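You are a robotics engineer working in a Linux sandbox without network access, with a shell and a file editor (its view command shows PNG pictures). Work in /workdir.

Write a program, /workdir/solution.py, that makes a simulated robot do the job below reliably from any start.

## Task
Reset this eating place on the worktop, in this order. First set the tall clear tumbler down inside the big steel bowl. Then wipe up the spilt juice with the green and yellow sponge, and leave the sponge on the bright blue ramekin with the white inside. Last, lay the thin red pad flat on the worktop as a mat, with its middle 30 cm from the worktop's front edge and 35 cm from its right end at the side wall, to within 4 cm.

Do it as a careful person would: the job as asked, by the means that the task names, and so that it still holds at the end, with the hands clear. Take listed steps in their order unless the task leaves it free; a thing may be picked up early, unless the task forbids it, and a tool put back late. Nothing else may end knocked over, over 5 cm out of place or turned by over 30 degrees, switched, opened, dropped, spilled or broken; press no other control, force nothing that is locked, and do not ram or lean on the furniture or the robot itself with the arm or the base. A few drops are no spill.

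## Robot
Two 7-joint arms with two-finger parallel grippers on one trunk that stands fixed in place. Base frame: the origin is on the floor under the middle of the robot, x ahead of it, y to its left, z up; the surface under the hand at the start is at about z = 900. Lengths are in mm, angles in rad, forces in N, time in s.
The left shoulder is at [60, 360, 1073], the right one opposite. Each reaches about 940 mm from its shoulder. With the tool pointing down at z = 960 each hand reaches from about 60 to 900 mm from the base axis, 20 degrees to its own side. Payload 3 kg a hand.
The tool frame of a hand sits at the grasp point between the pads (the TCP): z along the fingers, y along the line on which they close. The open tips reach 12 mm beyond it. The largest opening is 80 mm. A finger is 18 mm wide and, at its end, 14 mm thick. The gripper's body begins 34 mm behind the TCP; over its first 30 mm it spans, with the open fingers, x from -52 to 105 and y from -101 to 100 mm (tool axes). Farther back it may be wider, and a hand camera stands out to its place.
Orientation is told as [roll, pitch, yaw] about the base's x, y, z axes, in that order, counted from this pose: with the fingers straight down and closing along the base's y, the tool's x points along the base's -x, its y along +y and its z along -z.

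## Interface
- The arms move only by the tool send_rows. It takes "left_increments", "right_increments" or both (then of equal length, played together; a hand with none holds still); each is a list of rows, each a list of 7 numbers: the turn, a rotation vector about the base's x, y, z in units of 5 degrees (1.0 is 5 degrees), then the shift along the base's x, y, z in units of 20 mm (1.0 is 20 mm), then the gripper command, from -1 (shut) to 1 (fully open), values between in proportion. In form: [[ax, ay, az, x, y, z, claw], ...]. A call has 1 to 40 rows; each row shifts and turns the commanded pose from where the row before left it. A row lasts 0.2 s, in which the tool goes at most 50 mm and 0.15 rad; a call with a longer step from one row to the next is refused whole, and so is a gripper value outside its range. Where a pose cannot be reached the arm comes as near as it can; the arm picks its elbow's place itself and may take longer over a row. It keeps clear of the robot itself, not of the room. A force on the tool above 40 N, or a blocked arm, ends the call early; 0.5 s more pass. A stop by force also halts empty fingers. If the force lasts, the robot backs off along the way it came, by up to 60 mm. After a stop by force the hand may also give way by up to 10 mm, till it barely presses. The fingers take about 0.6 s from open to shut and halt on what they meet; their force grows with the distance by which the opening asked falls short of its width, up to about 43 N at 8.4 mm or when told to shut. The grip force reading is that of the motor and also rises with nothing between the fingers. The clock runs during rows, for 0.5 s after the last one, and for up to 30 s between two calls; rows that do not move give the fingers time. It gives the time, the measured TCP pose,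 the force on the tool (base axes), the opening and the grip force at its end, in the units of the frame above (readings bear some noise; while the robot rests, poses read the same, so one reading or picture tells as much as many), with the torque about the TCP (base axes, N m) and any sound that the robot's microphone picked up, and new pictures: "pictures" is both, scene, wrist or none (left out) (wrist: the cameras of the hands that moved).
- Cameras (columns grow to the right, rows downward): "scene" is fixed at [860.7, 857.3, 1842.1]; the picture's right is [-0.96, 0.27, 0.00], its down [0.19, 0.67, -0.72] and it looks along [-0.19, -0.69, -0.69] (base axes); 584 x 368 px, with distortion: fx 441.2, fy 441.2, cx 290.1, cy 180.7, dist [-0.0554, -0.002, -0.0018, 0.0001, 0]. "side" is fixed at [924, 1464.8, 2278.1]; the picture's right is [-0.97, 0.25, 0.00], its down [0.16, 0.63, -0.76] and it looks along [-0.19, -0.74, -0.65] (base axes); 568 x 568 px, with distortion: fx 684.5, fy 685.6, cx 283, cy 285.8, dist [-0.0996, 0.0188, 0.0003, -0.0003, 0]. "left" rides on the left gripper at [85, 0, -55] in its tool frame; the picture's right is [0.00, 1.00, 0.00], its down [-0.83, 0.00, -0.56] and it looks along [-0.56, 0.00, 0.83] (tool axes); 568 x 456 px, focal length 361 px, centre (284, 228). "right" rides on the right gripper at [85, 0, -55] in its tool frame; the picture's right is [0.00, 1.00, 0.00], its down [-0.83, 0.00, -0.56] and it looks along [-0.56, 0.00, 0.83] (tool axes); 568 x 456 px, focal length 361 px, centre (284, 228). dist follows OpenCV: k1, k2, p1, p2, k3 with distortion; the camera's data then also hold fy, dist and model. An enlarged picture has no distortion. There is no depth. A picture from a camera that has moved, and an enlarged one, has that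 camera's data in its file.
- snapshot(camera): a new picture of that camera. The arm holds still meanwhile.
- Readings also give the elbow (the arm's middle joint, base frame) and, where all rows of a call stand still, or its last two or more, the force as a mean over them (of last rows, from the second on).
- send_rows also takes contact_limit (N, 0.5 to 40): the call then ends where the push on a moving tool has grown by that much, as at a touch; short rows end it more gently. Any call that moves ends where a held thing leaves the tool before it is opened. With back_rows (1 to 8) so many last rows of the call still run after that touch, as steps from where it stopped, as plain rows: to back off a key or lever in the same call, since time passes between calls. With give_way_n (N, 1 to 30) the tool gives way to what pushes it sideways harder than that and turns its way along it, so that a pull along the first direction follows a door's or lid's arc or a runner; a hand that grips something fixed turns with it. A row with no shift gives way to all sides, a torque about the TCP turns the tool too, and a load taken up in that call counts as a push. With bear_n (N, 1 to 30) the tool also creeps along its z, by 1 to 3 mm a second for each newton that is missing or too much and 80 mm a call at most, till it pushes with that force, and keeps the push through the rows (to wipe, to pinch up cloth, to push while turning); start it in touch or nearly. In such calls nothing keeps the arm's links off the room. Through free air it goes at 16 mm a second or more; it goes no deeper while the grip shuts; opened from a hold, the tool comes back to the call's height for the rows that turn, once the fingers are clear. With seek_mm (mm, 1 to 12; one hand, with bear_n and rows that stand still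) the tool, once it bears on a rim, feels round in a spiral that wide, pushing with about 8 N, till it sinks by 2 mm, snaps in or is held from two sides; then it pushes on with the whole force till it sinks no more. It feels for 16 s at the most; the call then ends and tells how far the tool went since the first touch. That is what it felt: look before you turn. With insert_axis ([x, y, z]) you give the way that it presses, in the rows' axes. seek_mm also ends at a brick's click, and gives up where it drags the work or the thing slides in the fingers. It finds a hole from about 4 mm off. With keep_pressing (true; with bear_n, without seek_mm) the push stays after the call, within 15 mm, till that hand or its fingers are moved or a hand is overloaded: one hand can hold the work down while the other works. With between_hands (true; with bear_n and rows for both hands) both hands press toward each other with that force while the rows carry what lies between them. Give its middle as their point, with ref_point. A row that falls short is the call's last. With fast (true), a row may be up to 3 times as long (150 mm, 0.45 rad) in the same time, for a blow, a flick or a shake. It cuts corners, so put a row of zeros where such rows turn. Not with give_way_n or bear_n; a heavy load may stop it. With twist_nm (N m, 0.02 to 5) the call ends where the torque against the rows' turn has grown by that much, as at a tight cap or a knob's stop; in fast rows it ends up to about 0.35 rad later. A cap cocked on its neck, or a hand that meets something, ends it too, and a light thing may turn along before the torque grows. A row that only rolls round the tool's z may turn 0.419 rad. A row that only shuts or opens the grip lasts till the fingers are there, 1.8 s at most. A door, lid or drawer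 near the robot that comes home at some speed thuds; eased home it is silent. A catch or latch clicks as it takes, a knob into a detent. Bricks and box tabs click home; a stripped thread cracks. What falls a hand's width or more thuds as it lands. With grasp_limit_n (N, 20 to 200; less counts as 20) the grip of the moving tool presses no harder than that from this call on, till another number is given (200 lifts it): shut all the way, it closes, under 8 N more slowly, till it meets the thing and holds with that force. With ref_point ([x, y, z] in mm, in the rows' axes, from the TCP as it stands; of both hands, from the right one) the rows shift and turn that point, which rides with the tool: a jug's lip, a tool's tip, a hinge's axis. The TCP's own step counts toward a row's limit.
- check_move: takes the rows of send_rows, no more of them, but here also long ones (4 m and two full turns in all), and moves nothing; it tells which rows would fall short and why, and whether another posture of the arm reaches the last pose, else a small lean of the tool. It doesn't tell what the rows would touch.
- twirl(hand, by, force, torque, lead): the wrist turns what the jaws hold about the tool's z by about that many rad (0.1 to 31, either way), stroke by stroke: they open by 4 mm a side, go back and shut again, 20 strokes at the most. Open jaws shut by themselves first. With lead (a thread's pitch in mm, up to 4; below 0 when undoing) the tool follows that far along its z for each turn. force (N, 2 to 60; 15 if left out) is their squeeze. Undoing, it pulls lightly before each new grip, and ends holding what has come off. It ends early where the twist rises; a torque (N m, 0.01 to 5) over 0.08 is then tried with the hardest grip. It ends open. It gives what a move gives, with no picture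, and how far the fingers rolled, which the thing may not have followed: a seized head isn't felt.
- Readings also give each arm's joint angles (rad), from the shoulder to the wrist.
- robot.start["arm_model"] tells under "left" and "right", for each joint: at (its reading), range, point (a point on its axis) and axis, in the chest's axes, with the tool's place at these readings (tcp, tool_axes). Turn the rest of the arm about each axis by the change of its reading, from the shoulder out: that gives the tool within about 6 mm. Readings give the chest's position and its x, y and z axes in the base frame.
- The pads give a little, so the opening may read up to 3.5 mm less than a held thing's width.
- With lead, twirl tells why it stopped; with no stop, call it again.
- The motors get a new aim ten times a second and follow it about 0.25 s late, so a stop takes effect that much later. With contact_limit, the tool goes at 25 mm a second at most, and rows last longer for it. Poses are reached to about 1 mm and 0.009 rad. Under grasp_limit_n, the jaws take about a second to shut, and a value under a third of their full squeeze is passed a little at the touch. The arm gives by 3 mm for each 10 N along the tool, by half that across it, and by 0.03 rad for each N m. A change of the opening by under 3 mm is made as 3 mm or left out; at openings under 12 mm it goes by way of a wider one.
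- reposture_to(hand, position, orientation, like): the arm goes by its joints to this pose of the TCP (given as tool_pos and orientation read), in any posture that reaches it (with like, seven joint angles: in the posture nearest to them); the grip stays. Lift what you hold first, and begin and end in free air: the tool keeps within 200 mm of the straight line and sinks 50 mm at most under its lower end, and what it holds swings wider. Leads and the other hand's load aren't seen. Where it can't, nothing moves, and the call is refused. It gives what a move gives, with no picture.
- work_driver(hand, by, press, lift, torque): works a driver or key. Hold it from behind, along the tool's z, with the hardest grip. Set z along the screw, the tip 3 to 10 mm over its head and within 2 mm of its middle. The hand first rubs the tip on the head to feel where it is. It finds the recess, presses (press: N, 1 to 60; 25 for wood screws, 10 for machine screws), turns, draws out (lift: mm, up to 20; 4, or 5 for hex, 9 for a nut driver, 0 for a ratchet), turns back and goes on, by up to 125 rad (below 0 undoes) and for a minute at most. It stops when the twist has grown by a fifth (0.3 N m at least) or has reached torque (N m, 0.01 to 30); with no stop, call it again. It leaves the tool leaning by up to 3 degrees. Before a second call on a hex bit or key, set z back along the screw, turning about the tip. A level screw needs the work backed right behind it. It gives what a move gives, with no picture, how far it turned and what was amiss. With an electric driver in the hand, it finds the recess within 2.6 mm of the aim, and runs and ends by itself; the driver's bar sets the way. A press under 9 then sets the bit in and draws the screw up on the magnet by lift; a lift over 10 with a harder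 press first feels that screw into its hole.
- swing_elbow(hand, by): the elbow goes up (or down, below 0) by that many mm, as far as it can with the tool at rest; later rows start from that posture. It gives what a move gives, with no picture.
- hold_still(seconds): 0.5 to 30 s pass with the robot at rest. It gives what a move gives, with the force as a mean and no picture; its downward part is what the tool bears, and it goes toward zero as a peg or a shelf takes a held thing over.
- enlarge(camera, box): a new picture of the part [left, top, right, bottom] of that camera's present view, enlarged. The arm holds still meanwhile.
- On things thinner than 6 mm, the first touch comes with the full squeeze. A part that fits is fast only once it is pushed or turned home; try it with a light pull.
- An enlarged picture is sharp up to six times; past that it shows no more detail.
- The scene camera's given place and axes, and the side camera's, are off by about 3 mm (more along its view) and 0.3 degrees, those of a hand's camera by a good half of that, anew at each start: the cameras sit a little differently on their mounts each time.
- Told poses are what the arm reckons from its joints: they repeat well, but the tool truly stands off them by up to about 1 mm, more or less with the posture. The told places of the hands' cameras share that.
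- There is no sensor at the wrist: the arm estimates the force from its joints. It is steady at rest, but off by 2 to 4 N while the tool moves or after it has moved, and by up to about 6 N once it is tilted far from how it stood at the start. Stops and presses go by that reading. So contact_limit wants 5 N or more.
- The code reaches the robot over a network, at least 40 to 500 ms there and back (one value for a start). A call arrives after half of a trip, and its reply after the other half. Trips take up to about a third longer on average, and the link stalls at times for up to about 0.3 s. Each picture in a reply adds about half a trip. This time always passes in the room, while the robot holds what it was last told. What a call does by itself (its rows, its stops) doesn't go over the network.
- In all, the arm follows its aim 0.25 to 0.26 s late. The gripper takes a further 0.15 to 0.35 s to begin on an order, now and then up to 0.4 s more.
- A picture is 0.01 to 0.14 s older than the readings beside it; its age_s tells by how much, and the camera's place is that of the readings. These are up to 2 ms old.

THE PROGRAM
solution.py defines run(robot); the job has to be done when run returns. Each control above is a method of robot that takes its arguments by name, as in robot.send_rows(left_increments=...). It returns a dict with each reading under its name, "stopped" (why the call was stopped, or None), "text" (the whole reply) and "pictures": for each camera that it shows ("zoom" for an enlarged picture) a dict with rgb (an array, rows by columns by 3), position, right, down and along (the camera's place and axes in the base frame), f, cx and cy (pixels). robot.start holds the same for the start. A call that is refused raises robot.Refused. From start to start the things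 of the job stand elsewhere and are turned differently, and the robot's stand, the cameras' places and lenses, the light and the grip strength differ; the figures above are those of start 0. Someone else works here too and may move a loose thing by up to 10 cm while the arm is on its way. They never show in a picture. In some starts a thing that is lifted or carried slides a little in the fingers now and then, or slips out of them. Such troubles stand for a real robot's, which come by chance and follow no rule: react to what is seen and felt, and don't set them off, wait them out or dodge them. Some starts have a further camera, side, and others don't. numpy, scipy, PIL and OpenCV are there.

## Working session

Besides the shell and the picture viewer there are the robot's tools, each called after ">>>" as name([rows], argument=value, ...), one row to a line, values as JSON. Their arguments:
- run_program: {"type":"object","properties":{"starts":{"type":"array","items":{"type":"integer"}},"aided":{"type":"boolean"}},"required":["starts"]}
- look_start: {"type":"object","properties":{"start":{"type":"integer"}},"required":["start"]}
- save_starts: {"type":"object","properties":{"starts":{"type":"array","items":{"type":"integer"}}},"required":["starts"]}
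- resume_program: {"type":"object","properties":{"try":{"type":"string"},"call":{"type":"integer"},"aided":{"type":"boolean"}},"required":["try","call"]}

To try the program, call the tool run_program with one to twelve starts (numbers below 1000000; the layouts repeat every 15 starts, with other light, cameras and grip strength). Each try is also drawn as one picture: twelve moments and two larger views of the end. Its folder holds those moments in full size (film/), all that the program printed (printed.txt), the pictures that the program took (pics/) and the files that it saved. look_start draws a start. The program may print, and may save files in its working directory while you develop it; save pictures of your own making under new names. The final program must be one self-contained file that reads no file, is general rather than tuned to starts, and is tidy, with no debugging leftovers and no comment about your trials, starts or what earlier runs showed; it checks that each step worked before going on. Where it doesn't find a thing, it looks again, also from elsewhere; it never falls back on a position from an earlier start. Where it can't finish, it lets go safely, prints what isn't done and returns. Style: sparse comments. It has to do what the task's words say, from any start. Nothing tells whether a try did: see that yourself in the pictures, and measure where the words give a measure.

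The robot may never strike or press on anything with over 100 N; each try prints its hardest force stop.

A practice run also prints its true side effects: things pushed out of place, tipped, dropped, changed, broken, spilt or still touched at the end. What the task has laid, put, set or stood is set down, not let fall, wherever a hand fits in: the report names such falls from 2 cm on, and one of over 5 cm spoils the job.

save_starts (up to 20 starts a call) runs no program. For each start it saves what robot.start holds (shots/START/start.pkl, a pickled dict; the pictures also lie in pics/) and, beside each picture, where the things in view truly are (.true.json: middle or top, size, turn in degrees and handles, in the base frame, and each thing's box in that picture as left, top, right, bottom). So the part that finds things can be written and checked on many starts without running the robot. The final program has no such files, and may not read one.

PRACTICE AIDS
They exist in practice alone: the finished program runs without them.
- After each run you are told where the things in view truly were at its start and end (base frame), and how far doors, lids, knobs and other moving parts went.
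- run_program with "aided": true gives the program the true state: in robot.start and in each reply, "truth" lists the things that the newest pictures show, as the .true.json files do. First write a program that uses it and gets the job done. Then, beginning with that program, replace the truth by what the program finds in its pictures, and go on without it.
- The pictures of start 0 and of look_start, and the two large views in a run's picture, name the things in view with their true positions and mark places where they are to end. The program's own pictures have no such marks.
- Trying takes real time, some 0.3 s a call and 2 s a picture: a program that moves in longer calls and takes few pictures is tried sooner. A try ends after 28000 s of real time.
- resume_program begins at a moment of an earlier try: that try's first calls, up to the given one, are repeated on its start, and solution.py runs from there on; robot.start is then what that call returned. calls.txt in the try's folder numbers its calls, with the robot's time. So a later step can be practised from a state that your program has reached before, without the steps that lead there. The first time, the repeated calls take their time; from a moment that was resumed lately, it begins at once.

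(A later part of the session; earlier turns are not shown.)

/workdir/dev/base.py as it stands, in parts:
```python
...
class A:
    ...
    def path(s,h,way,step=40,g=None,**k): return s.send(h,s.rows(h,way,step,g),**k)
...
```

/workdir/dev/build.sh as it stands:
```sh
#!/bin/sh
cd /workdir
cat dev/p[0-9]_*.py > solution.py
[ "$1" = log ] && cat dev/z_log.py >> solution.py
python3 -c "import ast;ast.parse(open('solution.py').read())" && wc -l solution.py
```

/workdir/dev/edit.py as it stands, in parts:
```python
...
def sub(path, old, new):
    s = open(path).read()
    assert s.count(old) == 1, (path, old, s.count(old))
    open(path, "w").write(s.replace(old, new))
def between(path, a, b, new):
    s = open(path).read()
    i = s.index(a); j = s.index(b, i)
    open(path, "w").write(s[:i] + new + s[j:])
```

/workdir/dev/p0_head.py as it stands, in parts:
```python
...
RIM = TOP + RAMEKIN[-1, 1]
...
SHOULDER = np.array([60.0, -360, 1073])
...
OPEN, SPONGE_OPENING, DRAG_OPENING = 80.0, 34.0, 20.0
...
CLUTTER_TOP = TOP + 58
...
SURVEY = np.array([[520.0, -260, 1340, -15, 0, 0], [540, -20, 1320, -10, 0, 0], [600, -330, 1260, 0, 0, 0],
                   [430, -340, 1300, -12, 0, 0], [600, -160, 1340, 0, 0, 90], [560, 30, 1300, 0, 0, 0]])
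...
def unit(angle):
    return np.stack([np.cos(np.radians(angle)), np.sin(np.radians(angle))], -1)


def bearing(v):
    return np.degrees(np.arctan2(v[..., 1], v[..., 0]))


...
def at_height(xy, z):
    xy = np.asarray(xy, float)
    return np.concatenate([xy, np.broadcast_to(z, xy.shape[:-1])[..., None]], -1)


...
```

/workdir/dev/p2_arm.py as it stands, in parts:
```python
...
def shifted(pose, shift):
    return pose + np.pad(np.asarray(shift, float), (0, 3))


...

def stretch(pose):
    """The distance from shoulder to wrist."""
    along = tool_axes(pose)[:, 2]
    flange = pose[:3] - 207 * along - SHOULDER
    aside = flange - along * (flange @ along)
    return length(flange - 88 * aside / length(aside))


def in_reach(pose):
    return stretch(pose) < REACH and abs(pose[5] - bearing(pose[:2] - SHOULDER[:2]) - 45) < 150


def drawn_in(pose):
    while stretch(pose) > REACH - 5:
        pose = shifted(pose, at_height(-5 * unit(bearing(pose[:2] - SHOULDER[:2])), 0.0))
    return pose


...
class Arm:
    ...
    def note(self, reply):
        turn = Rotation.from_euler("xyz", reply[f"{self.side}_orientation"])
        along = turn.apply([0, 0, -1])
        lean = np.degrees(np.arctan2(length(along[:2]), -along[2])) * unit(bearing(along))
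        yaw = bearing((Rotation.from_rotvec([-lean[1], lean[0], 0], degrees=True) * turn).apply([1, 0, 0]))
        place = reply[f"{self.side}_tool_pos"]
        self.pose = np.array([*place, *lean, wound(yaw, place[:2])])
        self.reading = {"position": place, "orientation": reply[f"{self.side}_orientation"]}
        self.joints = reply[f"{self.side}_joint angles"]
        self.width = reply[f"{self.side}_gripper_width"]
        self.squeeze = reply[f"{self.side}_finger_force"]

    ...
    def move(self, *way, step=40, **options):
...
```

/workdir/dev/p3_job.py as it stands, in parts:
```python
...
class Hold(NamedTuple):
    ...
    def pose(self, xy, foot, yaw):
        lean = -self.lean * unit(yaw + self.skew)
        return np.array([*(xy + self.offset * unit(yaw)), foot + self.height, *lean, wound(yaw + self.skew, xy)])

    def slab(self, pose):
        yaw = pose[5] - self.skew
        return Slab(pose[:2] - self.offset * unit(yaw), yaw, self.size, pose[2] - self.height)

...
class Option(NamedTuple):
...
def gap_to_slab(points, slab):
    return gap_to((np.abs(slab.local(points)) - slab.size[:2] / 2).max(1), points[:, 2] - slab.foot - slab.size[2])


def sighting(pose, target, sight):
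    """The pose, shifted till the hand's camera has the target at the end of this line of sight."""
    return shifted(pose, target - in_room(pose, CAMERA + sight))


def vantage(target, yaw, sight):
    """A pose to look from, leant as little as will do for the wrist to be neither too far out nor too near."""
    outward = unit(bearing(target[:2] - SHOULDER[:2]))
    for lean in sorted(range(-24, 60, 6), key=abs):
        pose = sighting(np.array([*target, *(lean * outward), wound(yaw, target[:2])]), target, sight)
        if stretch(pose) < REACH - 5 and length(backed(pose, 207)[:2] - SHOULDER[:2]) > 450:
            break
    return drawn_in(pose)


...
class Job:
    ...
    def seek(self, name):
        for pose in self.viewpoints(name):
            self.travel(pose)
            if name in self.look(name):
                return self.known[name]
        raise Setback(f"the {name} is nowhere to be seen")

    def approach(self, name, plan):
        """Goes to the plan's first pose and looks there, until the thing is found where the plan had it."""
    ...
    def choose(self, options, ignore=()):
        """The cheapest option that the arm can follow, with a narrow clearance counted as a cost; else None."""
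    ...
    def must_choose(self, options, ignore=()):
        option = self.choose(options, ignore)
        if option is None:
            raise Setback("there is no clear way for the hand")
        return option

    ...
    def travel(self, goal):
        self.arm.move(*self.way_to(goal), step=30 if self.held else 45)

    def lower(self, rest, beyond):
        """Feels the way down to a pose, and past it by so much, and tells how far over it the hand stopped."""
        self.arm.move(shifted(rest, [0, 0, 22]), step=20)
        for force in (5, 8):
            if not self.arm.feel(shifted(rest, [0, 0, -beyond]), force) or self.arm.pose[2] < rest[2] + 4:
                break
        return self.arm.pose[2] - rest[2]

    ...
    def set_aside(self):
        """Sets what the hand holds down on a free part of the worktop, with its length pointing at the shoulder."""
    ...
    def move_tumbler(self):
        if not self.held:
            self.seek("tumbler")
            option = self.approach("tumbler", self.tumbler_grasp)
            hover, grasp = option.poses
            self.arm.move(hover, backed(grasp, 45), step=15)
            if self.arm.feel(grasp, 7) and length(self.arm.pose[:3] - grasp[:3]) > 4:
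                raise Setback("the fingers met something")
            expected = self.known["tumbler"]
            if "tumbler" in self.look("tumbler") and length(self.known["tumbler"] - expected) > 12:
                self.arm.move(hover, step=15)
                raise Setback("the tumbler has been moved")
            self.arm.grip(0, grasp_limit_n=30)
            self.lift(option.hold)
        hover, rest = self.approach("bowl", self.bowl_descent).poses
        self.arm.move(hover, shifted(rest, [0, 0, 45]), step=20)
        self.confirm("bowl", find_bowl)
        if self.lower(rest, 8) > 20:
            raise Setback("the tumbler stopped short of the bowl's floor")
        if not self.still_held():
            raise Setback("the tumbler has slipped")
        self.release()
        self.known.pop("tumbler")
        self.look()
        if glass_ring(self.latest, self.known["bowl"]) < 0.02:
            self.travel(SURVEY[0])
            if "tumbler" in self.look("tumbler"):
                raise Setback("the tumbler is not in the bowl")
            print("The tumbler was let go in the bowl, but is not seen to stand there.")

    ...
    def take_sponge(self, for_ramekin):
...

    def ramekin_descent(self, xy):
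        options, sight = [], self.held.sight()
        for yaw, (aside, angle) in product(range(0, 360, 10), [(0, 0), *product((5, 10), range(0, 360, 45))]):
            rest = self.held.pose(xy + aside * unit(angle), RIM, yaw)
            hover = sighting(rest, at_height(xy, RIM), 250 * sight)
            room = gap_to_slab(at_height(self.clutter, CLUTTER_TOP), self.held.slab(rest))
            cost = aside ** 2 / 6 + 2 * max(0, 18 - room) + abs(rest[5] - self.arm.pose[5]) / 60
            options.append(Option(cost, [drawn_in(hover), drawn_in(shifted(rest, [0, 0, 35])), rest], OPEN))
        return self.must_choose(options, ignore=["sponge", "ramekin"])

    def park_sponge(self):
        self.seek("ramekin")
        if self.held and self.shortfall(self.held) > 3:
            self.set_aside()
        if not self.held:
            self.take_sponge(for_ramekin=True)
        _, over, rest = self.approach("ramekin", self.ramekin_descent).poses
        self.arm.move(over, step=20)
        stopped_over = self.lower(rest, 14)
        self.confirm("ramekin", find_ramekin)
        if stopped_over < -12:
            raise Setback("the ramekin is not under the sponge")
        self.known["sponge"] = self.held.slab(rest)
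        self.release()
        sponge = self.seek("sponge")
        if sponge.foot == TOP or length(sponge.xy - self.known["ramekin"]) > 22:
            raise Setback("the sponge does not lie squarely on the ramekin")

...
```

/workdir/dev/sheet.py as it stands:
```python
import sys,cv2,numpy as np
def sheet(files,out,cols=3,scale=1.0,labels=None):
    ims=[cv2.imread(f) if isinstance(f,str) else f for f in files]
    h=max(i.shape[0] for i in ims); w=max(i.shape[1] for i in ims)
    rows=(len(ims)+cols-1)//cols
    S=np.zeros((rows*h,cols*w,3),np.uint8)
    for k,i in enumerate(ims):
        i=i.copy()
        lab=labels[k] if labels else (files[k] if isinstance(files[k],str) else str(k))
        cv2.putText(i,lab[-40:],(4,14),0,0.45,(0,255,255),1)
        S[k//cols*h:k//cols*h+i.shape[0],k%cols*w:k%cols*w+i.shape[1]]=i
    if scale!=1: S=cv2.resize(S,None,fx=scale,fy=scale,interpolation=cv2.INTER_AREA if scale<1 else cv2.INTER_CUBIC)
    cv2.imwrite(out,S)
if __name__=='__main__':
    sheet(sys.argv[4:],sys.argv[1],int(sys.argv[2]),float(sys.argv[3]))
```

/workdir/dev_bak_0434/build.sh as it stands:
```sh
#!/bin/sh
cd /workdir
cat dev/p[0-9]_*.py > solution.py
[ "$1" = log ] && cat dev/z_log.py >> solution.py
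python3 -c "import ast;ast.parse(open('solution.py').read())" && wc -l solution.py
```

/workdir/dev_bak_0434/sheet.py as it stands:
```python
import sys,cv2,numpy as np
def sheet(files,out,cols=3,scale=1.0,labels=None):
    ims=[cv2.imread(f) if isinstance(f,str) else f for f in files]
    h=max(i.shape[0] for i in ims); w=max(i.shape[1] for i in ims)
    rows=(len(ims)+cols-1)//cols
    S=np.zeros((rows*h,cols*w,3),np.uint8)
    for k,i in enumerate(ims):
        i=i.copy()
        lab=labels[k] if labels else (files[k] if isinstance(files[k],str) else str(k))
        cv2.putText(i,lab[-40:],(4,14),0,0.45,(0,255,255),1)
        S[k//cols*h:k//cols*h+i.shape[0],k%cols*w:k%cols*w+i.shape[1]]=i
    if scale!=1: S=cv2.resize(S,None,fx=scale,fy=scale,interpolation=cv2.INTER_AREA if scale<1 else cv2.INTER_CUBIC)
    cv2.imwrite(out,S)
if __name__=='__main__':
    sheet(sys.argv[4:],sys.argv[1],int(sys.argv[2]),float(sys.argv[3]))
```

```bash
cd /workdir; grep -v "check" runs/021_start106/log.txt | cut -c1-250 | sed -n '/lay the pad/,$p' | head -50; echo; grep -h "contact_limit': 20" runs/02[01]_start*/log.txt | cut -c1-170
```

```text
== lay the pad in its place
 91 t=147.7 r rows 9 {} [522.7, -233.6, 1194.3] [ 1. 12. 10.] F [-2.3, -1.5, -2.0] w 79.7 gf 0.0 el [105.0, -353.9, 1396.1] q3 -0.155  
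 92 t=149.3 r rows 4 {} [472.7, -337.6, 1198.2] [ 2. 18. 10.] F [0.1, -2.5, -1.5] w 79.7 gf 0.1 el [63.9, -379.0, 1399.0] q3 -0.236  
 93 t=150.7 repo right [472.8, -337.6, 1198.4] el [61.9, -362.9, 1400.0] q3 -0.037 
 94 picture v18
      look ('pad',) pad[ 0.7 -0.7] 0.5s
      choose 3456 (np.float64(0.2), array([ 700., -196.,  921.,    0.,    0.,   24.]), 20.0, (np.float64(0.0), np.float64(21.0), 0, 330), 'gap', np.float64(57.0)) 0.0s
 96 t=154.7 r rows 9 {} [429.9, -345.7, 1111.0] [ 0.  0. 24.] F [0.6, -1.4, 0.0] w 79.7 gf 0.0 el [-43.9, -374.2, 1381.9] q3 -0.049  
 97 t=155.6 r rows 1 {} [430.9, -346.3, 1076.8] [ 0.  0. 24.] F [0.7, -3.0, 0.7] w 79.7 gf 0.0 el [-35.0, -373.9, 1384.9] q3 -0.054  
 98 picture v19
      look ('pad',) pad[ 1.1 -0.3] 0.6s
 99 t=158.1 r rows 5 {} [460.6, -332.4, 970.8] [-0. -0. 24.] F [1.1, -2.0, 1.2] w 38.8 gf 0.1 el [49.0, -365.1, 1399.0] q3 -0.042  
100 t=159.2 r rows 2 {} [460.9, -332.9, 942.4] [ 0.  0. 24.] F [-0.7, -2.1, 1.5] w 19.5 gf 0.1 el [71.1, -363.0, 1399.0] q3 -0.047  
101 t=161.7 r rows 7 {'contact_limit': 5} [461.8, -331.8, 919.3] [ 0. -0. 24.] F [0.2, -3.0, 2.1] w 19.5 gf 0.1 el [91.1, -360.0, 1397.9] q3 -0.045 stopped in row 7 (right hand): the force on the tool changed by as much as was asked; the commanded po
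102 t=167.8 r rows 36 {'contact_limit': 20} [566.3, -272.6, 918.7] [ 0.  0. 24.] F [-0.6, -2.1, 2.5] w 19.5 gf 0.1 el [181.1, -338.9, 1375.8] q3 0.007 stopped in row 28 (right hand): the force on the tool passed its limit at 40 N (the readings are fr
      truth moved scouring pad [461.0, -332.0, 903.0] -> [557.0, -281.0, 903.0] tilt 0
!! stopped in row 28 (right hand): the force on the tool passed its limit at 40 N (the readings are from after the stop); the commanded pose is now the measured one
103 t=170.3 r rows 9 {} [566.6, -273.2, 1088.6] [ 0. -0. 24.] F [-1.1, -2.0, -1.2] w 19.5 gf 0.0 el [104.9, -352.1, 1396.0] q3 0.01  
104 t=171.6 r rows 3 {} [566.5, -272.3, 1145.4] [ 0. -0. 24.] F [-0.3, -1.4, -0.5] w 19.5 gf 0.1 el [95.1, -352.8, 1398.0] q3 0.012  
== lay the pad in its place
105 t=174.5 r rows 7 {} [478.6, -353.6, 1195.3] [ 6. 17. 25.] F [0.7, -3.7, -0.7] w 79.7 gf 0.0 el [68.0, -365.1, 1398.9] q3 -0.065  
106 picture v20
      look ('pad',) pad[ 1.3 -0.8] 0.5s
      choose 3456 (np.float64(0.0), array([ 700., -196.,  921.,    0.,    0.,   24.]), 20.0, (np.float64(0.0), np.float64(21.0), 0, 330), 'gap', np.float64(57.0)) 0.0s
108 t=178.4 r rows 8 {} [527.2, -296.4, 1076.6] [ 0.  0. 24.] F [0.1, -4.2, -0.5] w 79.7 gf 0.2 el [68.0, -359.1, 1399.1] q3 -0.003  
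109 picture v21
      look ('pad',) pad[ 1.3 -0. ] 0.5s
110 t=180.9 r rows 5 {} [556.6, -281.5, 971.3] [ 0. -0. 24.] F [-1.1, -2.0, 0.0] w 37.8 gf 0.1 el [141.9, -347.0, 1389.0] q3 0.012  
111 t=182.0 r rows 2 {} [557.4, -282.5, 943.5] [-0. -0. 24.] F [0.0, -0.3, 0.6] w 19.8 gf 0.1 el [158.0, -345.1, 1383.9] q3 0.012  
112 t=184.3 r rows 8 {'contact_limit': 5} [557.7, -281.9, 920.6] [ 0.  0. 24.] F [-1.5, -2.9, -0.7] w 19.8 gf 0.1 el [173.1, -343.0, 1379.2] q3 0.014 stopped in row 8 (right hand): the force on the tool changed by as much as was asked; the commanded 
113 t=192.0 r rows 35 {'contact_limit': 20} [699.7, -193.9, 919.4] [ 0.  0. 24.] F [-1.3, -1.0, 1.4] w 19.8 gf 0.1 el [279.9, -308.0, 1309.1] q3 0.044  
      truth moved scouring pad [556.0, -281.0, 904.0] -> [674.0, -210.0, 904.0] tilt 0
114 t=193.3 r rows 3 {} [699.2, -193.4, 944.0] [ 0.  0. 24.] F [1.5, -1.5, -3.9] w 19.8 gf 0.1 el [271.1, -310.0, 1317.0] q3 0.047  
115 t=195.6 r rows 8 {} [641.2, -221.8, 1189.5] [-0. -0. 23.] F [0.2, -1.6, 0.4] w 79.7 gf 0.1 el [174.2, -334.0, 1378.0] q3 0.047  
116 picture v22
      look ('pad',) ramekin[0.2 0.2] pad[ 0.7 -1. ] sponge[1.5 2.2] 0.5s
      choose 3456 (np.float64(0.0), array([ 700., -196.,  921.,    0.,    0.,   24.]), 20.0, (np.float64(0.0), np.float64(21.0), 0, 330), 'gap', np.float64(57.0)) 0.0s
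118 t=198.9 r rows 3 {} [645.0, -225.1, 1076.6] [-0.  0. 24.] F [-1.1, -2.2, -1.1] w 79.7 gf 0.0 el [187.0, -332.0, 1373.1] q3 0.047  
119 picture v23
      look ('pad',) ramekin[-1.2 -0.2] pad[ 1.3 -0.6] 0.6s
120 t=201.5 r rows 5 {} [675.7, -210.1, 971.5] [ 0.  0. 25.] F [1.0, -1.0, 0.8] w 37.5 gf 0.1 el [244.0, -320.0, 1340.0] q3 0.054  
121 t=202.6 r rows 2 {} [674.9, -210.0, 942.2] [ 0. -0. 24.] F [-1.1, -0.9, 0.6] w 19.5 gf 0.0 el [252.9, -318.1, 1333.0] q3 0.051  
122 t=204.7 r rows 7 {'contact_limit': 5} [675.5, -211.0, 921.0] [-0.  0. 24.] F [-0.2, -2.8, 1.4] w 19.5 gf 0.0 el [261.9, -315.9, 1325.9] q3 0.045 stopped in row 7 (right hand): the force on the tool changed by as much as was asked; the commanded p
123 t=206.8 r rows 7 {'contact_limit': 20} [700.7, -195.0, 920.2] [ 0. -0. 24.] F [-1.0, -3.6, -0.4] w 19.5 gf 0.1 el [280.0, -309.9, 1309.0] q3 0.052  
      truth moved scouring pad [674.0, -210.0, 904.0] -> [693.0, -199.0, 904.0] tilt 0
124 t=208.1 r rows 3 {} [700.2, -195.4, 944.1] [ 0. -0. 24.] F [-0.8, -2.6, -2.7] w 19.5 gf 0.1 el [270.9, -312.0, 1316.9] q3 0.054  
125 t=210.4 r rows 8 {} [641.5, -222.0, 1189.4] [ 0.  0. 24.] F [-1.3, -2.3, -0.3] w 80.0 gf 0.0 el [175.0, -333.9, 1376.8] q3 0.058  
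126 picture v24
      look ('pad',) ramekin[0.6 1.2] pad[ 0.4 -0.5] sponge[1.6 2.2] 0.4s
== take the hand clear

 57 t=326.2 r rows 36 {'contact_limit': 20} [755.3, -220.6, 919.7] [  0.   0. 177.] F [-1.5, 0.1, 1.2] w 19.4 gf 0.1 el [313.0, -312.3, 1274.0] q3 0.019  
 58 t=329.1 r rows 10 {'contact_limit': 20} [801.4, -201.1, 920.2] [  0.  -0. 177.] F [-3.2, 0.4, 0.2] w 19.4 gf 0.2 el [344.0, -302.1, 1224.0] q3 0.028  
 68 t=348.4 r rows 9 {'contact_limit': 20} [801.1, -199.6, 919.3] [  0.   0. 177.] F [-2.2, 0.0, 1.4] w 20.1 gf 0.1 el [343.9, -301.0, 1222.9] q3 0.021  
114 t=188.0 r rows 36 {'contact_limit': 20} [671.7, -225.7, 919.8] [   0.   -0. -169.] F [-0.6, 0.5, 3.9] w 19.7 gf 0.5 el [258.0, -317.2, 1329.0] q3 0.002  
115 t=190.3 r rows 8 {'contact_limit': 20} [702.4, -200.4, 919.7] [  -0.    0. -169.] F [-2.0, -2.2, 3.8] w 19.9 gf 0.0 el [279.1, -306.9, 1309.0] q3 0.014  
125 t=206.9 r rows 7 {'contact_limit': 20} [702.3, -200.2, 920.4] [  -0.   -0. -169.] F [-0.9, 0.3, 3.8] w 20.1 gf 0.1 el [278.9, -305.0, 1308.8] q3 -0.005  
102 t=167.8 r rows 36 {'contact_limit': 20} [566.3, -272.6, 918.7] [ 0.  0. 24.] F [-0.6, -2.1, 2.5] w 19.5 gf 0.1 el [181.1, -338.9, 1375.8] q3 0.007 stopped in row 28 (
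113 t=192.0 r rows 35 {'contact_limit': 20} [699.7, -193.9, 919.4] [ 0.  0. 24.] F [-1.3, -1.0, 1.4] w 19.8 gf 0.1 el [279.9, -308.0, 1309.1] q3 0.044  
123 t=206.8 r rows 7 {'contact_limit': 20} [700.7, -195.0, 920.2] [ 0. -0. 24.] F [-1.0, -3.6, -0.4] w 19.5 gf 0.1 el [280.0, -309.9, 1309.0] q3 0.052  
108 t=170.7 r rows 34 {'contact_limit': 20} [751.0, -198.1, 919.4] [  0.   0. -24.] F [-1.7, -1.0, 2.0] w 19.4 gf 0.0 el [312.0, -303.9, 1273.1] q3 0.026  
118 t=187.2 r rows 7 {'contact_limit': 20} [752.2, -197.0, 919.3] [  0.   0. -24.] F [-0.5, -0.2, 4.3] w 19.6 gf 0.2 el [311.9, -303.2, 1272.0] q3 0.016  
109 t=204.3 r rows 36 {'contact_limit': 20} [674.9, -255.7, 922.0] [  0.  20. 112.] F [0.5, -1.6, 2.2] w 19.6 gf 0.0 el [254.8, -326.0, 1333.0] q3 0.122  
110 t=207.8 r rows 13 {'contact_limit': 20} [701.5, -196.2, 921.5] [ -0.  20. 111.] F [1.2, -1.2, 2.2] w 20.0 gf 0.1 el [280.2, -303.9, 1307.9] q3 0.143  
121 t=227.8 r rows 8 {'contact_limit': 20} [701.6, -196.4, 919.2] [ -0.   0. 111.] F [1.6, -2.4, 0.5] w 20.0 gf 0.0 el [281.1, -314.2, 1309.0] q3 0.084  
102 t=172.5 r rows 36 {'contact_limit': 20} [678.7, -250.6, 919.3] [ 0.  0. 23.] F [0.3, 0.5, 2.2] w 19.8 gf 0.0 el [261.0, -326.9, 1328.0] q3 0.021  
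103 t=177.1 r rows 19 {'contact_limit': 20} [750.1, -190.5, 918.8] [ 0.  0. 23.] F [-1.5, -0.2, 2.5] w 19.8 gf 0.0 el [312.1, -301.9, 1272.9] q3 0.033  
113 t=193.8 r rows 10 {'contact_limit': 20} [750.2, -190.0, 919.0] [-0.  0. 23.] F [-0.9, -0.9, 2.9] w 19.5 gf 0.1 el [311.8, -303.1, 1273.0] q3 0.04  
108 t=157.2 r rows 36 {'contact_limit': 20} [649.1, -284.2, 920.1] [  0.   0. 168.] F [-0.4, -2.3, 1.4] w 20.1 gf 0.0 el [239.0, -343.9, 1346.0] q3 0.077  
109 t=160.4 r rows 13 {'contact_limit': 20} [700.3, -247.2, 919.1] [  0.  -0. 168.] F [-1.7, -1.4, 0.9] w 20.1 gf 0.1 el [277.0, -333.0, 1315.0] q3 0.093  
119 t=175.3 r rows 11 {'contact_limit': 20} [699.7, -245.6, 918.9] [  0.   0. 167.] F [-1.8, -1.5, 2.6] w 19.7 gf 0.0 el [277.0, -332.0, 1315.8] q3 0.089  
104 t=208.1 r rows 36 {'contact_limit': 20} [659.3, -281.9, 919.1] [  0.  -0. 118.] F [-3.1, 0.0, 0.2] w 19.8 gf 0.1 el [247.0, -343.9, 1340.0] q3 0.087  
105 t=211.7 r rows 13 {'contact_limit': 20} [706.8, -238.9, 919.2] [  0.  -0. 118.] F [-0.9, -1.0, 1.7] w 19.8 gf 0.0 el [282.2, -330.2, 1311.1] q3 0.099  
115 t=231.0 r rows 7 {'contact_limit': 20} [705.9, -241.7, 919.3] [  0.  -0. 118.] F [-3.3, -0.9, 3.2] w 19.8 gf 0.0 el [281.0, -329.9, 1312.0] q3 0.087  
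134 t=240.0 r rows 36 {'contact_limit': 20} [682.2, -209.7, 919.8] [  0.  -0. 126.] F [0.2, -1.2, 3.2] w 19.9 gf 0.1 el [269.0, -321.9, 1321.0] q3 0.108  
135 t=243.4 r rows 13 {'contact_limit': 20} [742.7, -190.0, 919.7] [  0.   0. 126.] F [0.9, -0.6, 2.5] w 19.9 gf 0.0 el [309.0, -311.8, 1278.9] q3 0.108  
145 t=261.4 r rows 8 {'contact_limit': 20} [744.7, -188.4, 920.0] [  0.   0. 127.] F [0.8, -1.4, 2.5] w 19.9 gf 0.1 el [310.9, -311.0, 1277.0] q3 0.108  
 58 t=102.3 r rows 23 {'contact_limit': 20} [483.7, -79.8, 943.6] [  0.  35. -58.] F [0.1, 2.7, 6.7] w 19.9 gf 0.0 el [173.0, -308.0, 1375.0] q3 -0.045  
117 t=203.2 r rows 36 {'contact_limit': 20} [652.5, -209.1, 919.9] [0. 0. 3.] F [-1.9, 2.1, 2.2] w 19.9 gf 0.1 el [247.0, -317.0, 1336.9] q3 0.045  
118 t=206.0 r rows 10 {'contact_limit': 20} [701.0, -195.5, 920.2] [ 0. -0.  3.] F [-0.6, -0.4, 2.5] w 20.0 gf 0.0 el [280.0, -309.1, 1309.0] q3 0.042  
129 t=223.9 r rows 9 {'contact_limit': 20} [701.9, -196.9, 919.7] [0. 0. 3.] F [-0.2, 1.2, 3.5] w 20.0 gf 0.0 el [281.0, -310.1, 1308.0] q3 0.047  
111 t=175.2 r rows 36 {'contact_limit': 20} [664.2, -302.5, 921.2] [ 0. 20. 58.] F [-2.4, -0.1, 3.0] w 19.9 gf 0.0 el [273.9, -320.0, 1316.0] q3 -0.04  
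112 t=181.5 r rows 28 {'contact_limit': 20} [751.9, -194.8, 921.5] [ 0. 20. 57.] F [-1.7, -0.2, 4.1] w 19.9 gf 0.1 el [341.0, -275.1, 1215.9] q3 0.0  
122 t=196.6 r rows 7 {'contact_limit': 20} [752.1, -194.9, 919.9] [ 0.  0. 57.] F [-1.4, -1.5, 1.8] w 19.9 gf 0.1 el [313.8, -306.0, 1272.0] q3 0.054  
120 t=199.5 r rows 36 {'contact_limit': 20} [745.1, -272.0, 920.1] [ -0.   0. -73.] F [-1.4, -1.3, 3.0] w 19.6 gf 0.0 el [303.9, -335.1, 1287.8] q3 0.049  
121 t=204.0 r rows 19 {'contact_limit': 20} [802.4, -196.1, 919.4] [ -0.   0. -73.] F [0.2, -1.2, 3.2] w 19.6 gf 0.1 el [346.0, -302.9, 1220.0] q3 0.052  
131 t=221.0 r rows 10 {'contact_limit': 20} [804.3, -196.4, 919.6] [  0.   0. -74.] F [0.1, -1.4, 3.7] w 20.0 gf 0.0 el [347.1, -303.1, 1218.0] q3 0.054  
```

```bash
cd /workdir; grep -v "check" runs/021_start115/log.txt | cut -c1-230 | sed -n '/leave the sponge/,/lay the pad/p' | head -70; ls runs/021_start115
```

```text
== leave the sponge on the ramekin
 79 t=121.2 r rows 9 {} [700.1, -3.1, 1207.9] [-12.  -1. 113.] F [-0.4, -0.2, -1.4] w 33.1 gf 7.9 el [253.0, -259.1, 1316.0] q3 0.099  
      truth moved sponge [681.0, -188.0, 1202.0] -> [706.0, -10.0, 1196.0] tilt None
 80 picture v15
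      look ('ramekin',) ramekin[-1.3  3.8] 0.5s
      choose 612 (np.float64(68.1), array([753.7,  23.8, 972.4,  -0.8,  15. ,  93. ]), 80.0, None, 'gap', np.float64(8.6)) 1.0s
 82 t=126.0 r rows 9 {} [737.0, -12.2, 1130.8] [  0. -15.  93.] F [-0.9, 0.0, -1.5] w 33.1 gf 8.2 el [306.0, -261.0, 1264.0] q3 0.12  
      truth moved sponge [706.0, -10.0, 1196.0] -> [738.0, -18.0, 1117.0] tilt None
 83 picture v16
      look ('ramekin',) ramekin[-0.3  4. ] 0.5s
 84 t=128.7 r rows 7 {} [753.4, 24.3, 1007.7] [  0. -15.  93.] F [-1.8, -0.1, -0.9] w 33.1 gf 8.1 el [325.0, -238.0, 1220.0] q3 0.072  
      truth moved sponge [738.0, -18.0, 1117.0] -> [754.0, 19.0, 994.0] tilt None
 85 t=129.7 r rows 1 {} [756.0, 23.7, 994.5] [  0. -15.  93.] F [-0.7, 1.3, -0.6] w 33.1 gf 8.2 el [326.9, -236.1, 1214.9] q3 0.07  
      truth moved sponge [754.0, 19.0, 994.0] -> [757.0, 18.0, 980.0] tilt None
 86 t=132.3 r rows 10 {'contact_limit': 5} [755.2, 23.7, 969.2] [ -0. -15.  93.] F [-1.8, 0.9, 3.2] w 33.5 gf 8.6 el [328.0, -237.2, 1214.1] q3 0.077 stopped in row 10 (right hand): the force on the tool changed by as much as was 
      truth moved sponge [757.0, 18.0, 980.0] -> [756.0, 18.0, 960.0] tilt None
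      truth moved yellow egg separator [770.0, 138.0, 944.0] -> [771.0, 139.0, 949.0] tilt 10
 87 picture v17l
      confirm ramekin [ 18.4 -26.8] 0.25
      confirm ramekin [ 92.3 -12.8] 0.24
 89 t=134.3 r rows 1 {} [754.1, 23.9, 967.9] [ -0. -15.  93.] F [-1.8, 0.0, -0.5] w 80.0 gf 0.1 el [326.9, -236.9, 1215.1] q3 0.079  
      truth moved sponge [756.0, 18.0, 960.0] -> [756.0, 16.0, 967.0] tilt None
      truth moved yellow egg separator [771.0, 139.0, 949.0] -> [770.0, 138.0, 944.0] tilt 0
 90 t=135.9 r rows 5 {} [754.5, 23.5, 1027.5] [ -0. -15.  93.] F [-1.6, 0.0, -1.3] w 80.0 gf 0.1 el [324.1, -238.9, 1223.0] q3 0.084  
 91 t=137.9 r rows 6 {} [715.1, -64.7, 1178.4] [-11.  -5.  94.] F [-0.9, -0.4, -0.8] w 80.0 gf 0.2 el [241.9, -281.2, 1332.1] q3 0.021  
 92 picture v18
      look ('sponge',) bowl[-6.   3.7] 0.6s
 93 t=141.1 r rows 9 {} [670.9, -81.6, 1258.6] [-3. -5. 59.] F [-1.1, 0.2, -1.8] w 80.0 gf 0.0 el [229.0, -281.0, 1340.9] q3 -0.038  
 94 picture v19
      look ('sponge',) bowl[-3.7  0. ] 0.6s
 95 t=144.3 r rows 9 {} [582.8, -186.5, 1305.7] [ 4.  5. 25.] F [-2.1, 1.3, -1.0] w 80.0 gf 0.1 el [171.7, -322.9, 1377.9] q3 -0.117  
 96 t=146.2 r rows 6 {} [520.1, -259.4, 1340.3] [ 0. 15.  0.] F [-0.5, 0.9, 0.0] w 80.0 gf 0.0 el [145.1, -343.0, 1387.9] q3 -0.169  
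 97 picture v20
      look ('sponge',) ramekin[8.4 0.3] pad[ 1.1 -1.4] 0.6s
 98 t=149.4 r rows 9 {} [539.5, -19.9, 1319.7] [ 0. 10. -0.] F [-0.9, 0.9, 0.3] w 80.0 gf 0.0 el [222.9, -255.0, 1336.1] q3 0.017  
 99 picture v21
      look ('sponge',) bowl[ 4.  -2.7] ramekin[ 8.6 -0.1] sponge[ 6.2 -1.7] 0.6s
== lay the pad in its place
calls.txt
film
film.png
log.txt
pics
printed.txt
solution.py
v01.pkl
v01.png
v02.pkl
v02.png
v03.pkl
v03.png
v04.pkl
v04.png
v05.pkl
v05.png
v06.pkl
v06.png
v07.pkl
v07.png
v08.pkl
v08.png
v09l.pkl
v09l.png
v09s.pkl
v09s.png
v10.pkl
v10.png
v11.pkl
v11.png
v12.pkl
v12.png
v13.pkl
v13.png
v14.pkl
v14.png
v15.pkl
v15.png
v16.pkl
v16.png
v17l.pkl
v17l.png
v17s.pkl
v17s.png
v18.pkl
v18.png
v19.pkl
v19.png
v20.pkl
v20.png
v21.pkl
v21.png
v22.pkl
v22.png
v23.pkl
v23.png
v24.pkl
v24.png
v25.pkl
v25.png
v26.pkl
v26.png
```

```bash
cd /workdir; R=runs/021_start115; python3 dev/sheet.py /tmp/s.png 3 1.0 $R/v15.png $R/v16.png $R/v18.png $R/v19.png $R/v21.png $R/v17l.png; grep -v check $R/log.txt | cut -c1-200 | sed -n '/wipe up/,/leave the sponge/p' | grep -E "choose|look"
```

```text
      look ('sponge',) bowl[-5.3 -1.7] ramekin[-0.1 -0.1] sponge[-2.7 -1.7] 0.6s
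      choose 120 (np.float64(8.8), array([568.3, -16.7, 926.4, -10.2,  11. , 133. ]), 80.0, (0, np.float64(26.420481321391506), -15, -7), 'gap', np.float64(27.6)) 0.0s
      choose 120 (np.float64(8.8), array([568.3, -16.7, 926.4, -10.2,  11. , 133. ]), 80.0, (0, np.float64(26.420481321391506), -15, -7), 'gap', np.float64(27.6)) 0.0s
      look ('sponge',) sponge[-2.7  4. ] 0.6s
      look () ramekin[-2.7  4.4] 0.6s
      choose 24 (np.float64(6.7), array([ 620.5, -156.4,  926.4,   -5.9,   13.8,  113. ]), 34.0, None, 'gap', np.float64(9.3)) 0.2s
      look ()  0.5s
```

View /tmp/s.png

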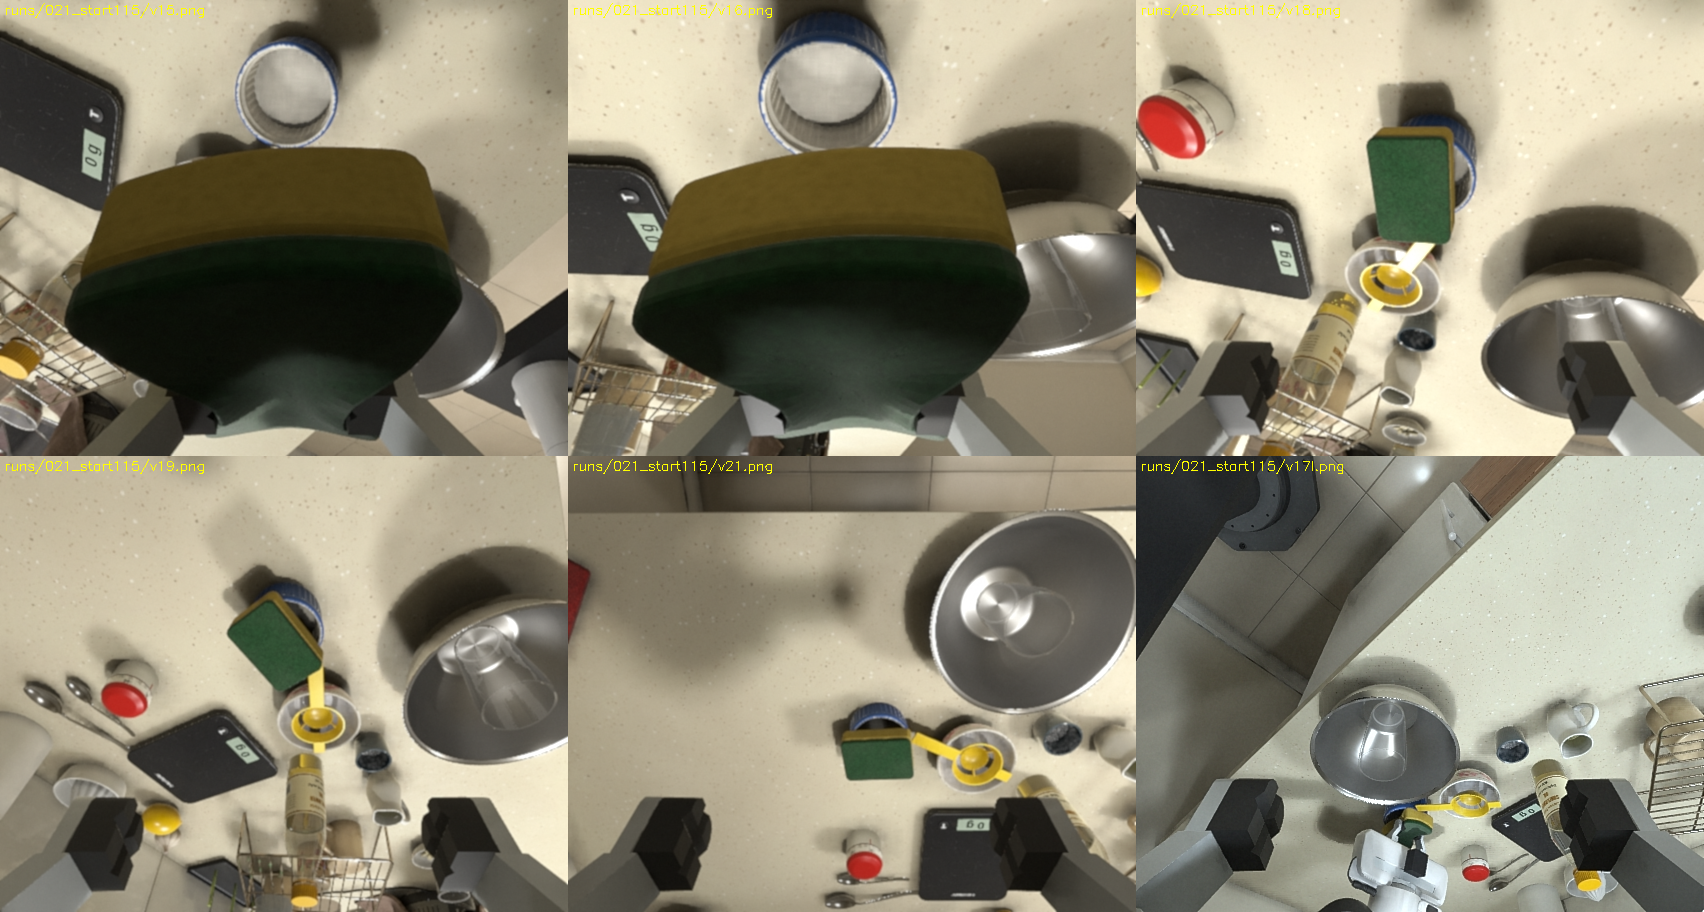

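```bash
cd /workdir; grep -h -o "passed its limit at [0-9]* N" runs/*/log.txt | sort | uniq -c; grep -l "passed its limit" runs/*/log.txt; cat dev/edit.py; grep -n "wound" dev/p*.py
```

```text
     45 passed its limit at 40 N
runs/014_start10/log.txt
runs/014_start12/log.txt
runs/014_start24/log.txt
runs/014_start3/log.txt
runs/014_start38/log.txt
runs/014_start4/log.txt
runs/014_start6/log.txt
runs/014_start7/log.txt
runs/021_start106/log.txt
H, S, A, J, Z = ("/workdir/dev/"+n for n in ("p0_head.py", "p1_see.py", "p2_arm.py", "p3_job.py", "z_log.py"))
def sub(path, old, new):
    s = open(path).read()
    assert s.count(old) == 1, (path, old, s.count(old))
    open(path, "w").write(s.replace(old, new))
def between(path, a, b, new):
    s = open(path).read()
    i = s.index(a); j = s.index(b, i)
    open(path, "w").write(s[:i] + new + s[j:])
dev/p2_arm.py:22:def wound(yaw, xy):
dev/p2_arm.py:90:        self.pose = np.array([*place, *lean, wound(yaw, place[:2])])
dev/p3_job.py:15:        return np.array([*(xy + self.offset * unit(yaw)), foot + self.height, *lean, wound(yaw + self.skew, xy)])
dev/p3_job.py:68:        pose = sighting(np.array([*target, *(lean * outward), wound(yaw, target[:2])]), target, sight)
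```

```bash
cd /workdir; cat > /tmp/e.py <<'E'
import sys; sys.path.insert(0,'/workdir/dev')
from edit import *
between(A, "def wound(yaw, xy):", "def stretch(pose):", '''def easy_yaw(xy):
    """The yaw at which the wrist is in the middle of its turn when the hand is over xy."""
    return bearing(xy - SHOULDER[:2]) + 45


def wound(yaw, near):
    """The same yaw, counted within half a turn of another."""
    return near + (yaw - near + 180) % 360 - 180


''')
sub(A, "abs(pose[5] - bearing(pose[:2] - SHOULDER[:2]) - 45) < 150", "abs(pose[5] - easy_yaw(pose[:2])) < 150")
between(A, '        place = reply[f"{self.side}_tool_pos"]', '        self.width = reply', '''        place = reply[f"{self.side}_tool_pos"]
        self.joints = reply[f"{self.side}_joint angles"]
        self.pose = np.array([*place, *lean, wound(yaw, bearing(place - self.shoulder) - np.degrees(self.joints[6]))])
        self.reading = {"position": place, "orientation": reply[f"{self.side}_orientation"]}
''')
sub(J, '''        lean = -self.lean * unit(yaw + self.skew)
        return np.array([*(xy + self.offset * unit(yaw)), foot + self.height, *lean, wound(yaw + self.skew, xy)])
''', '''        own_yaw = wound(yaw + self.skew, easy_yaw(xy))
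        return np.array([*(xy + self.offset * unit(yaw)), foot + self.height, *(-self.lean * unit(own_yaw)), own_yaw])
''')
sub(J, '''    for lean in sorted(range(-24, 60, 6), key=abs):
        pose = sighting(np.array([*target, *(lean * outward), wound(yaw, target[:2])]), target, sight)
''', '''    yaw = np.clip(yaw, easy_yaw(target[:2]) - 120, easy_yaw(target[:2]) + 120)
    for lean in sorted(range(-24, 60, 6), key=abs):
        pose = sighting(np.array([*target, *(lean * outward), yaw]), target, sight)
''')
between(J, "    def ramekin_descent(self, xy):", "        self.arm.move(over, step=20)\n        stopped_over = self.lower(rest, 14)", '''    def ramekin_descents(self, xy, least_room=-np.inf):
        options, sight = [], self.held.sight()
        for yaw, (aside, angle) in product(range(0, 360, 10), [(0, 0), *product((5, 10), range(0, 360, 45))]):
            rest = self.held.pose(xy + aside * unit(angle), RIM, yaw)
            room = gap_to_slab(at_height(self.clutter, CLUTTER_TOP), self.held.slab(rest))
            if room > least_room:
                hover = sighting(rest, at_height(xy, RIM), 250 * sight)
                cost = aside ** 2 / 6 + 2 * max(0, 18 - room) + abs(rest[5] - self.arm.pose[5]) / 60
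                options.append(Option(cost, [drawn_in(hover), drawn_in(shifted(rest, [0, 0, 35])), rest], OPEN))
        return options

    def park_sponge(self):
        ramekin, both = self.seek("ramekin"), ["sponge", "ramekin"]
        if self.held and not self.choose(self.ramekin_descents(ramekin, least_room=4), both):
            self.set_aside()
        if not self.held:
            self.take_sponge(for_ramekin=True)
        _, over, rest = self.approach("ramekin", lambda xy: self.must_choose(self.ramekin_descents(xy), both)).poses
''')
sub(J, '''        if not self.held:
            self.arm.opening = OPEN

    def attempt''', '''        if not self.held:
            self.arm.opening = OPEN
            self.travel(SURVEY[0])

    def attempt''')
E
python3 /tmp/e.py && sh dev/build.sh log; grep -h "choose 612" runs/02[01]_start*/log.txt | cut -c1-150
```

```text
1153 solution.py
      choose 612 (np.float64(16.9), array([908. ,  10.5, 972.8,  50.6,  21.5, 203. ]), 80.0, None, 'gap', np.float64(58.0)) 0.0s
      choose 612 (np.float64(12.1), array([703. ,  14.3, 973.4,  24.9,  16.8, 214. ]), 80.0, None, 'gap', np.float64(13.7)) 0.1s
      choose 612 (np.float64(13.5), array([700.2,  16.7, 970.5,   0. ,   0. ,  10. ]), 80.0, None, 'gap', np.float64(8.8)) 0.5s
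      choose 612 (np.float64(19.4), array([750.1,  16. , 972.4,  14.8,  -2.6, -10. ]), 80.0, None, 'gap', np.float64(10.7)) 0.2s
      choose 612 (np.float64(0.0), array([721.3, -37.7, 973.4,  29.1,   7.3, 194. ]), 80.0, None, 'gap', np.float64(48.5)) 0.0s
      choose 612 (np.float64(22.1), array([754.4,  19.5, 972.4,  13.5,   6.6,  26. ]), 80.0, None, 'gap', np.float64(9.5)) 0.2s
      choose 612 (np.float64(0.1), array([717.9, -74.5, 973.4,  28.2,  10.3, 200. ]), 80.0, None, 'gap', np.float64(41.0)) 0.0s
      choose 612 (np.float64(1.4), array([ 767. , -105. ,  970.5,   -0. ,    0. ,  160. ]), 80.0, None, 'gap', np.float64(9.4)) 0.2s
      choose 612 (np.float64(2.9), array([847.1, -30.2, 973.4,  29.5,   5.2, 190. ]), 80.0, None, 'gap', np.float64(9.4)) 0.2s
      choose 612 (np.float64(6.7), array([701. ,  13.6, 970.5,   0. ,   0. ,  10. ]), 80.0, None, 'gap', np.float64(8.7)) 0.3s
      choose 612 (np.float64(18.2), array([702.3, -30.7, 970.5,  -0. ,  -0. , 210. ]), 80.0, None, 'gap', np.float64(8.7)) 0.2s
      choose 612 (np.float64(68.1), array([753.7,  23.8, 972.4,  -0.8,  15. ,  93. ]), 80.0, None, 'gap', np.float64(8.6)) 1.0s
      choose 612 (np.float64(1.4), array([804.3, -25.1, 972.4,  14.8,  -2.6, -10. ]), 80.0, None, 'gap', np.float64(8.9)) 0.1s
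```

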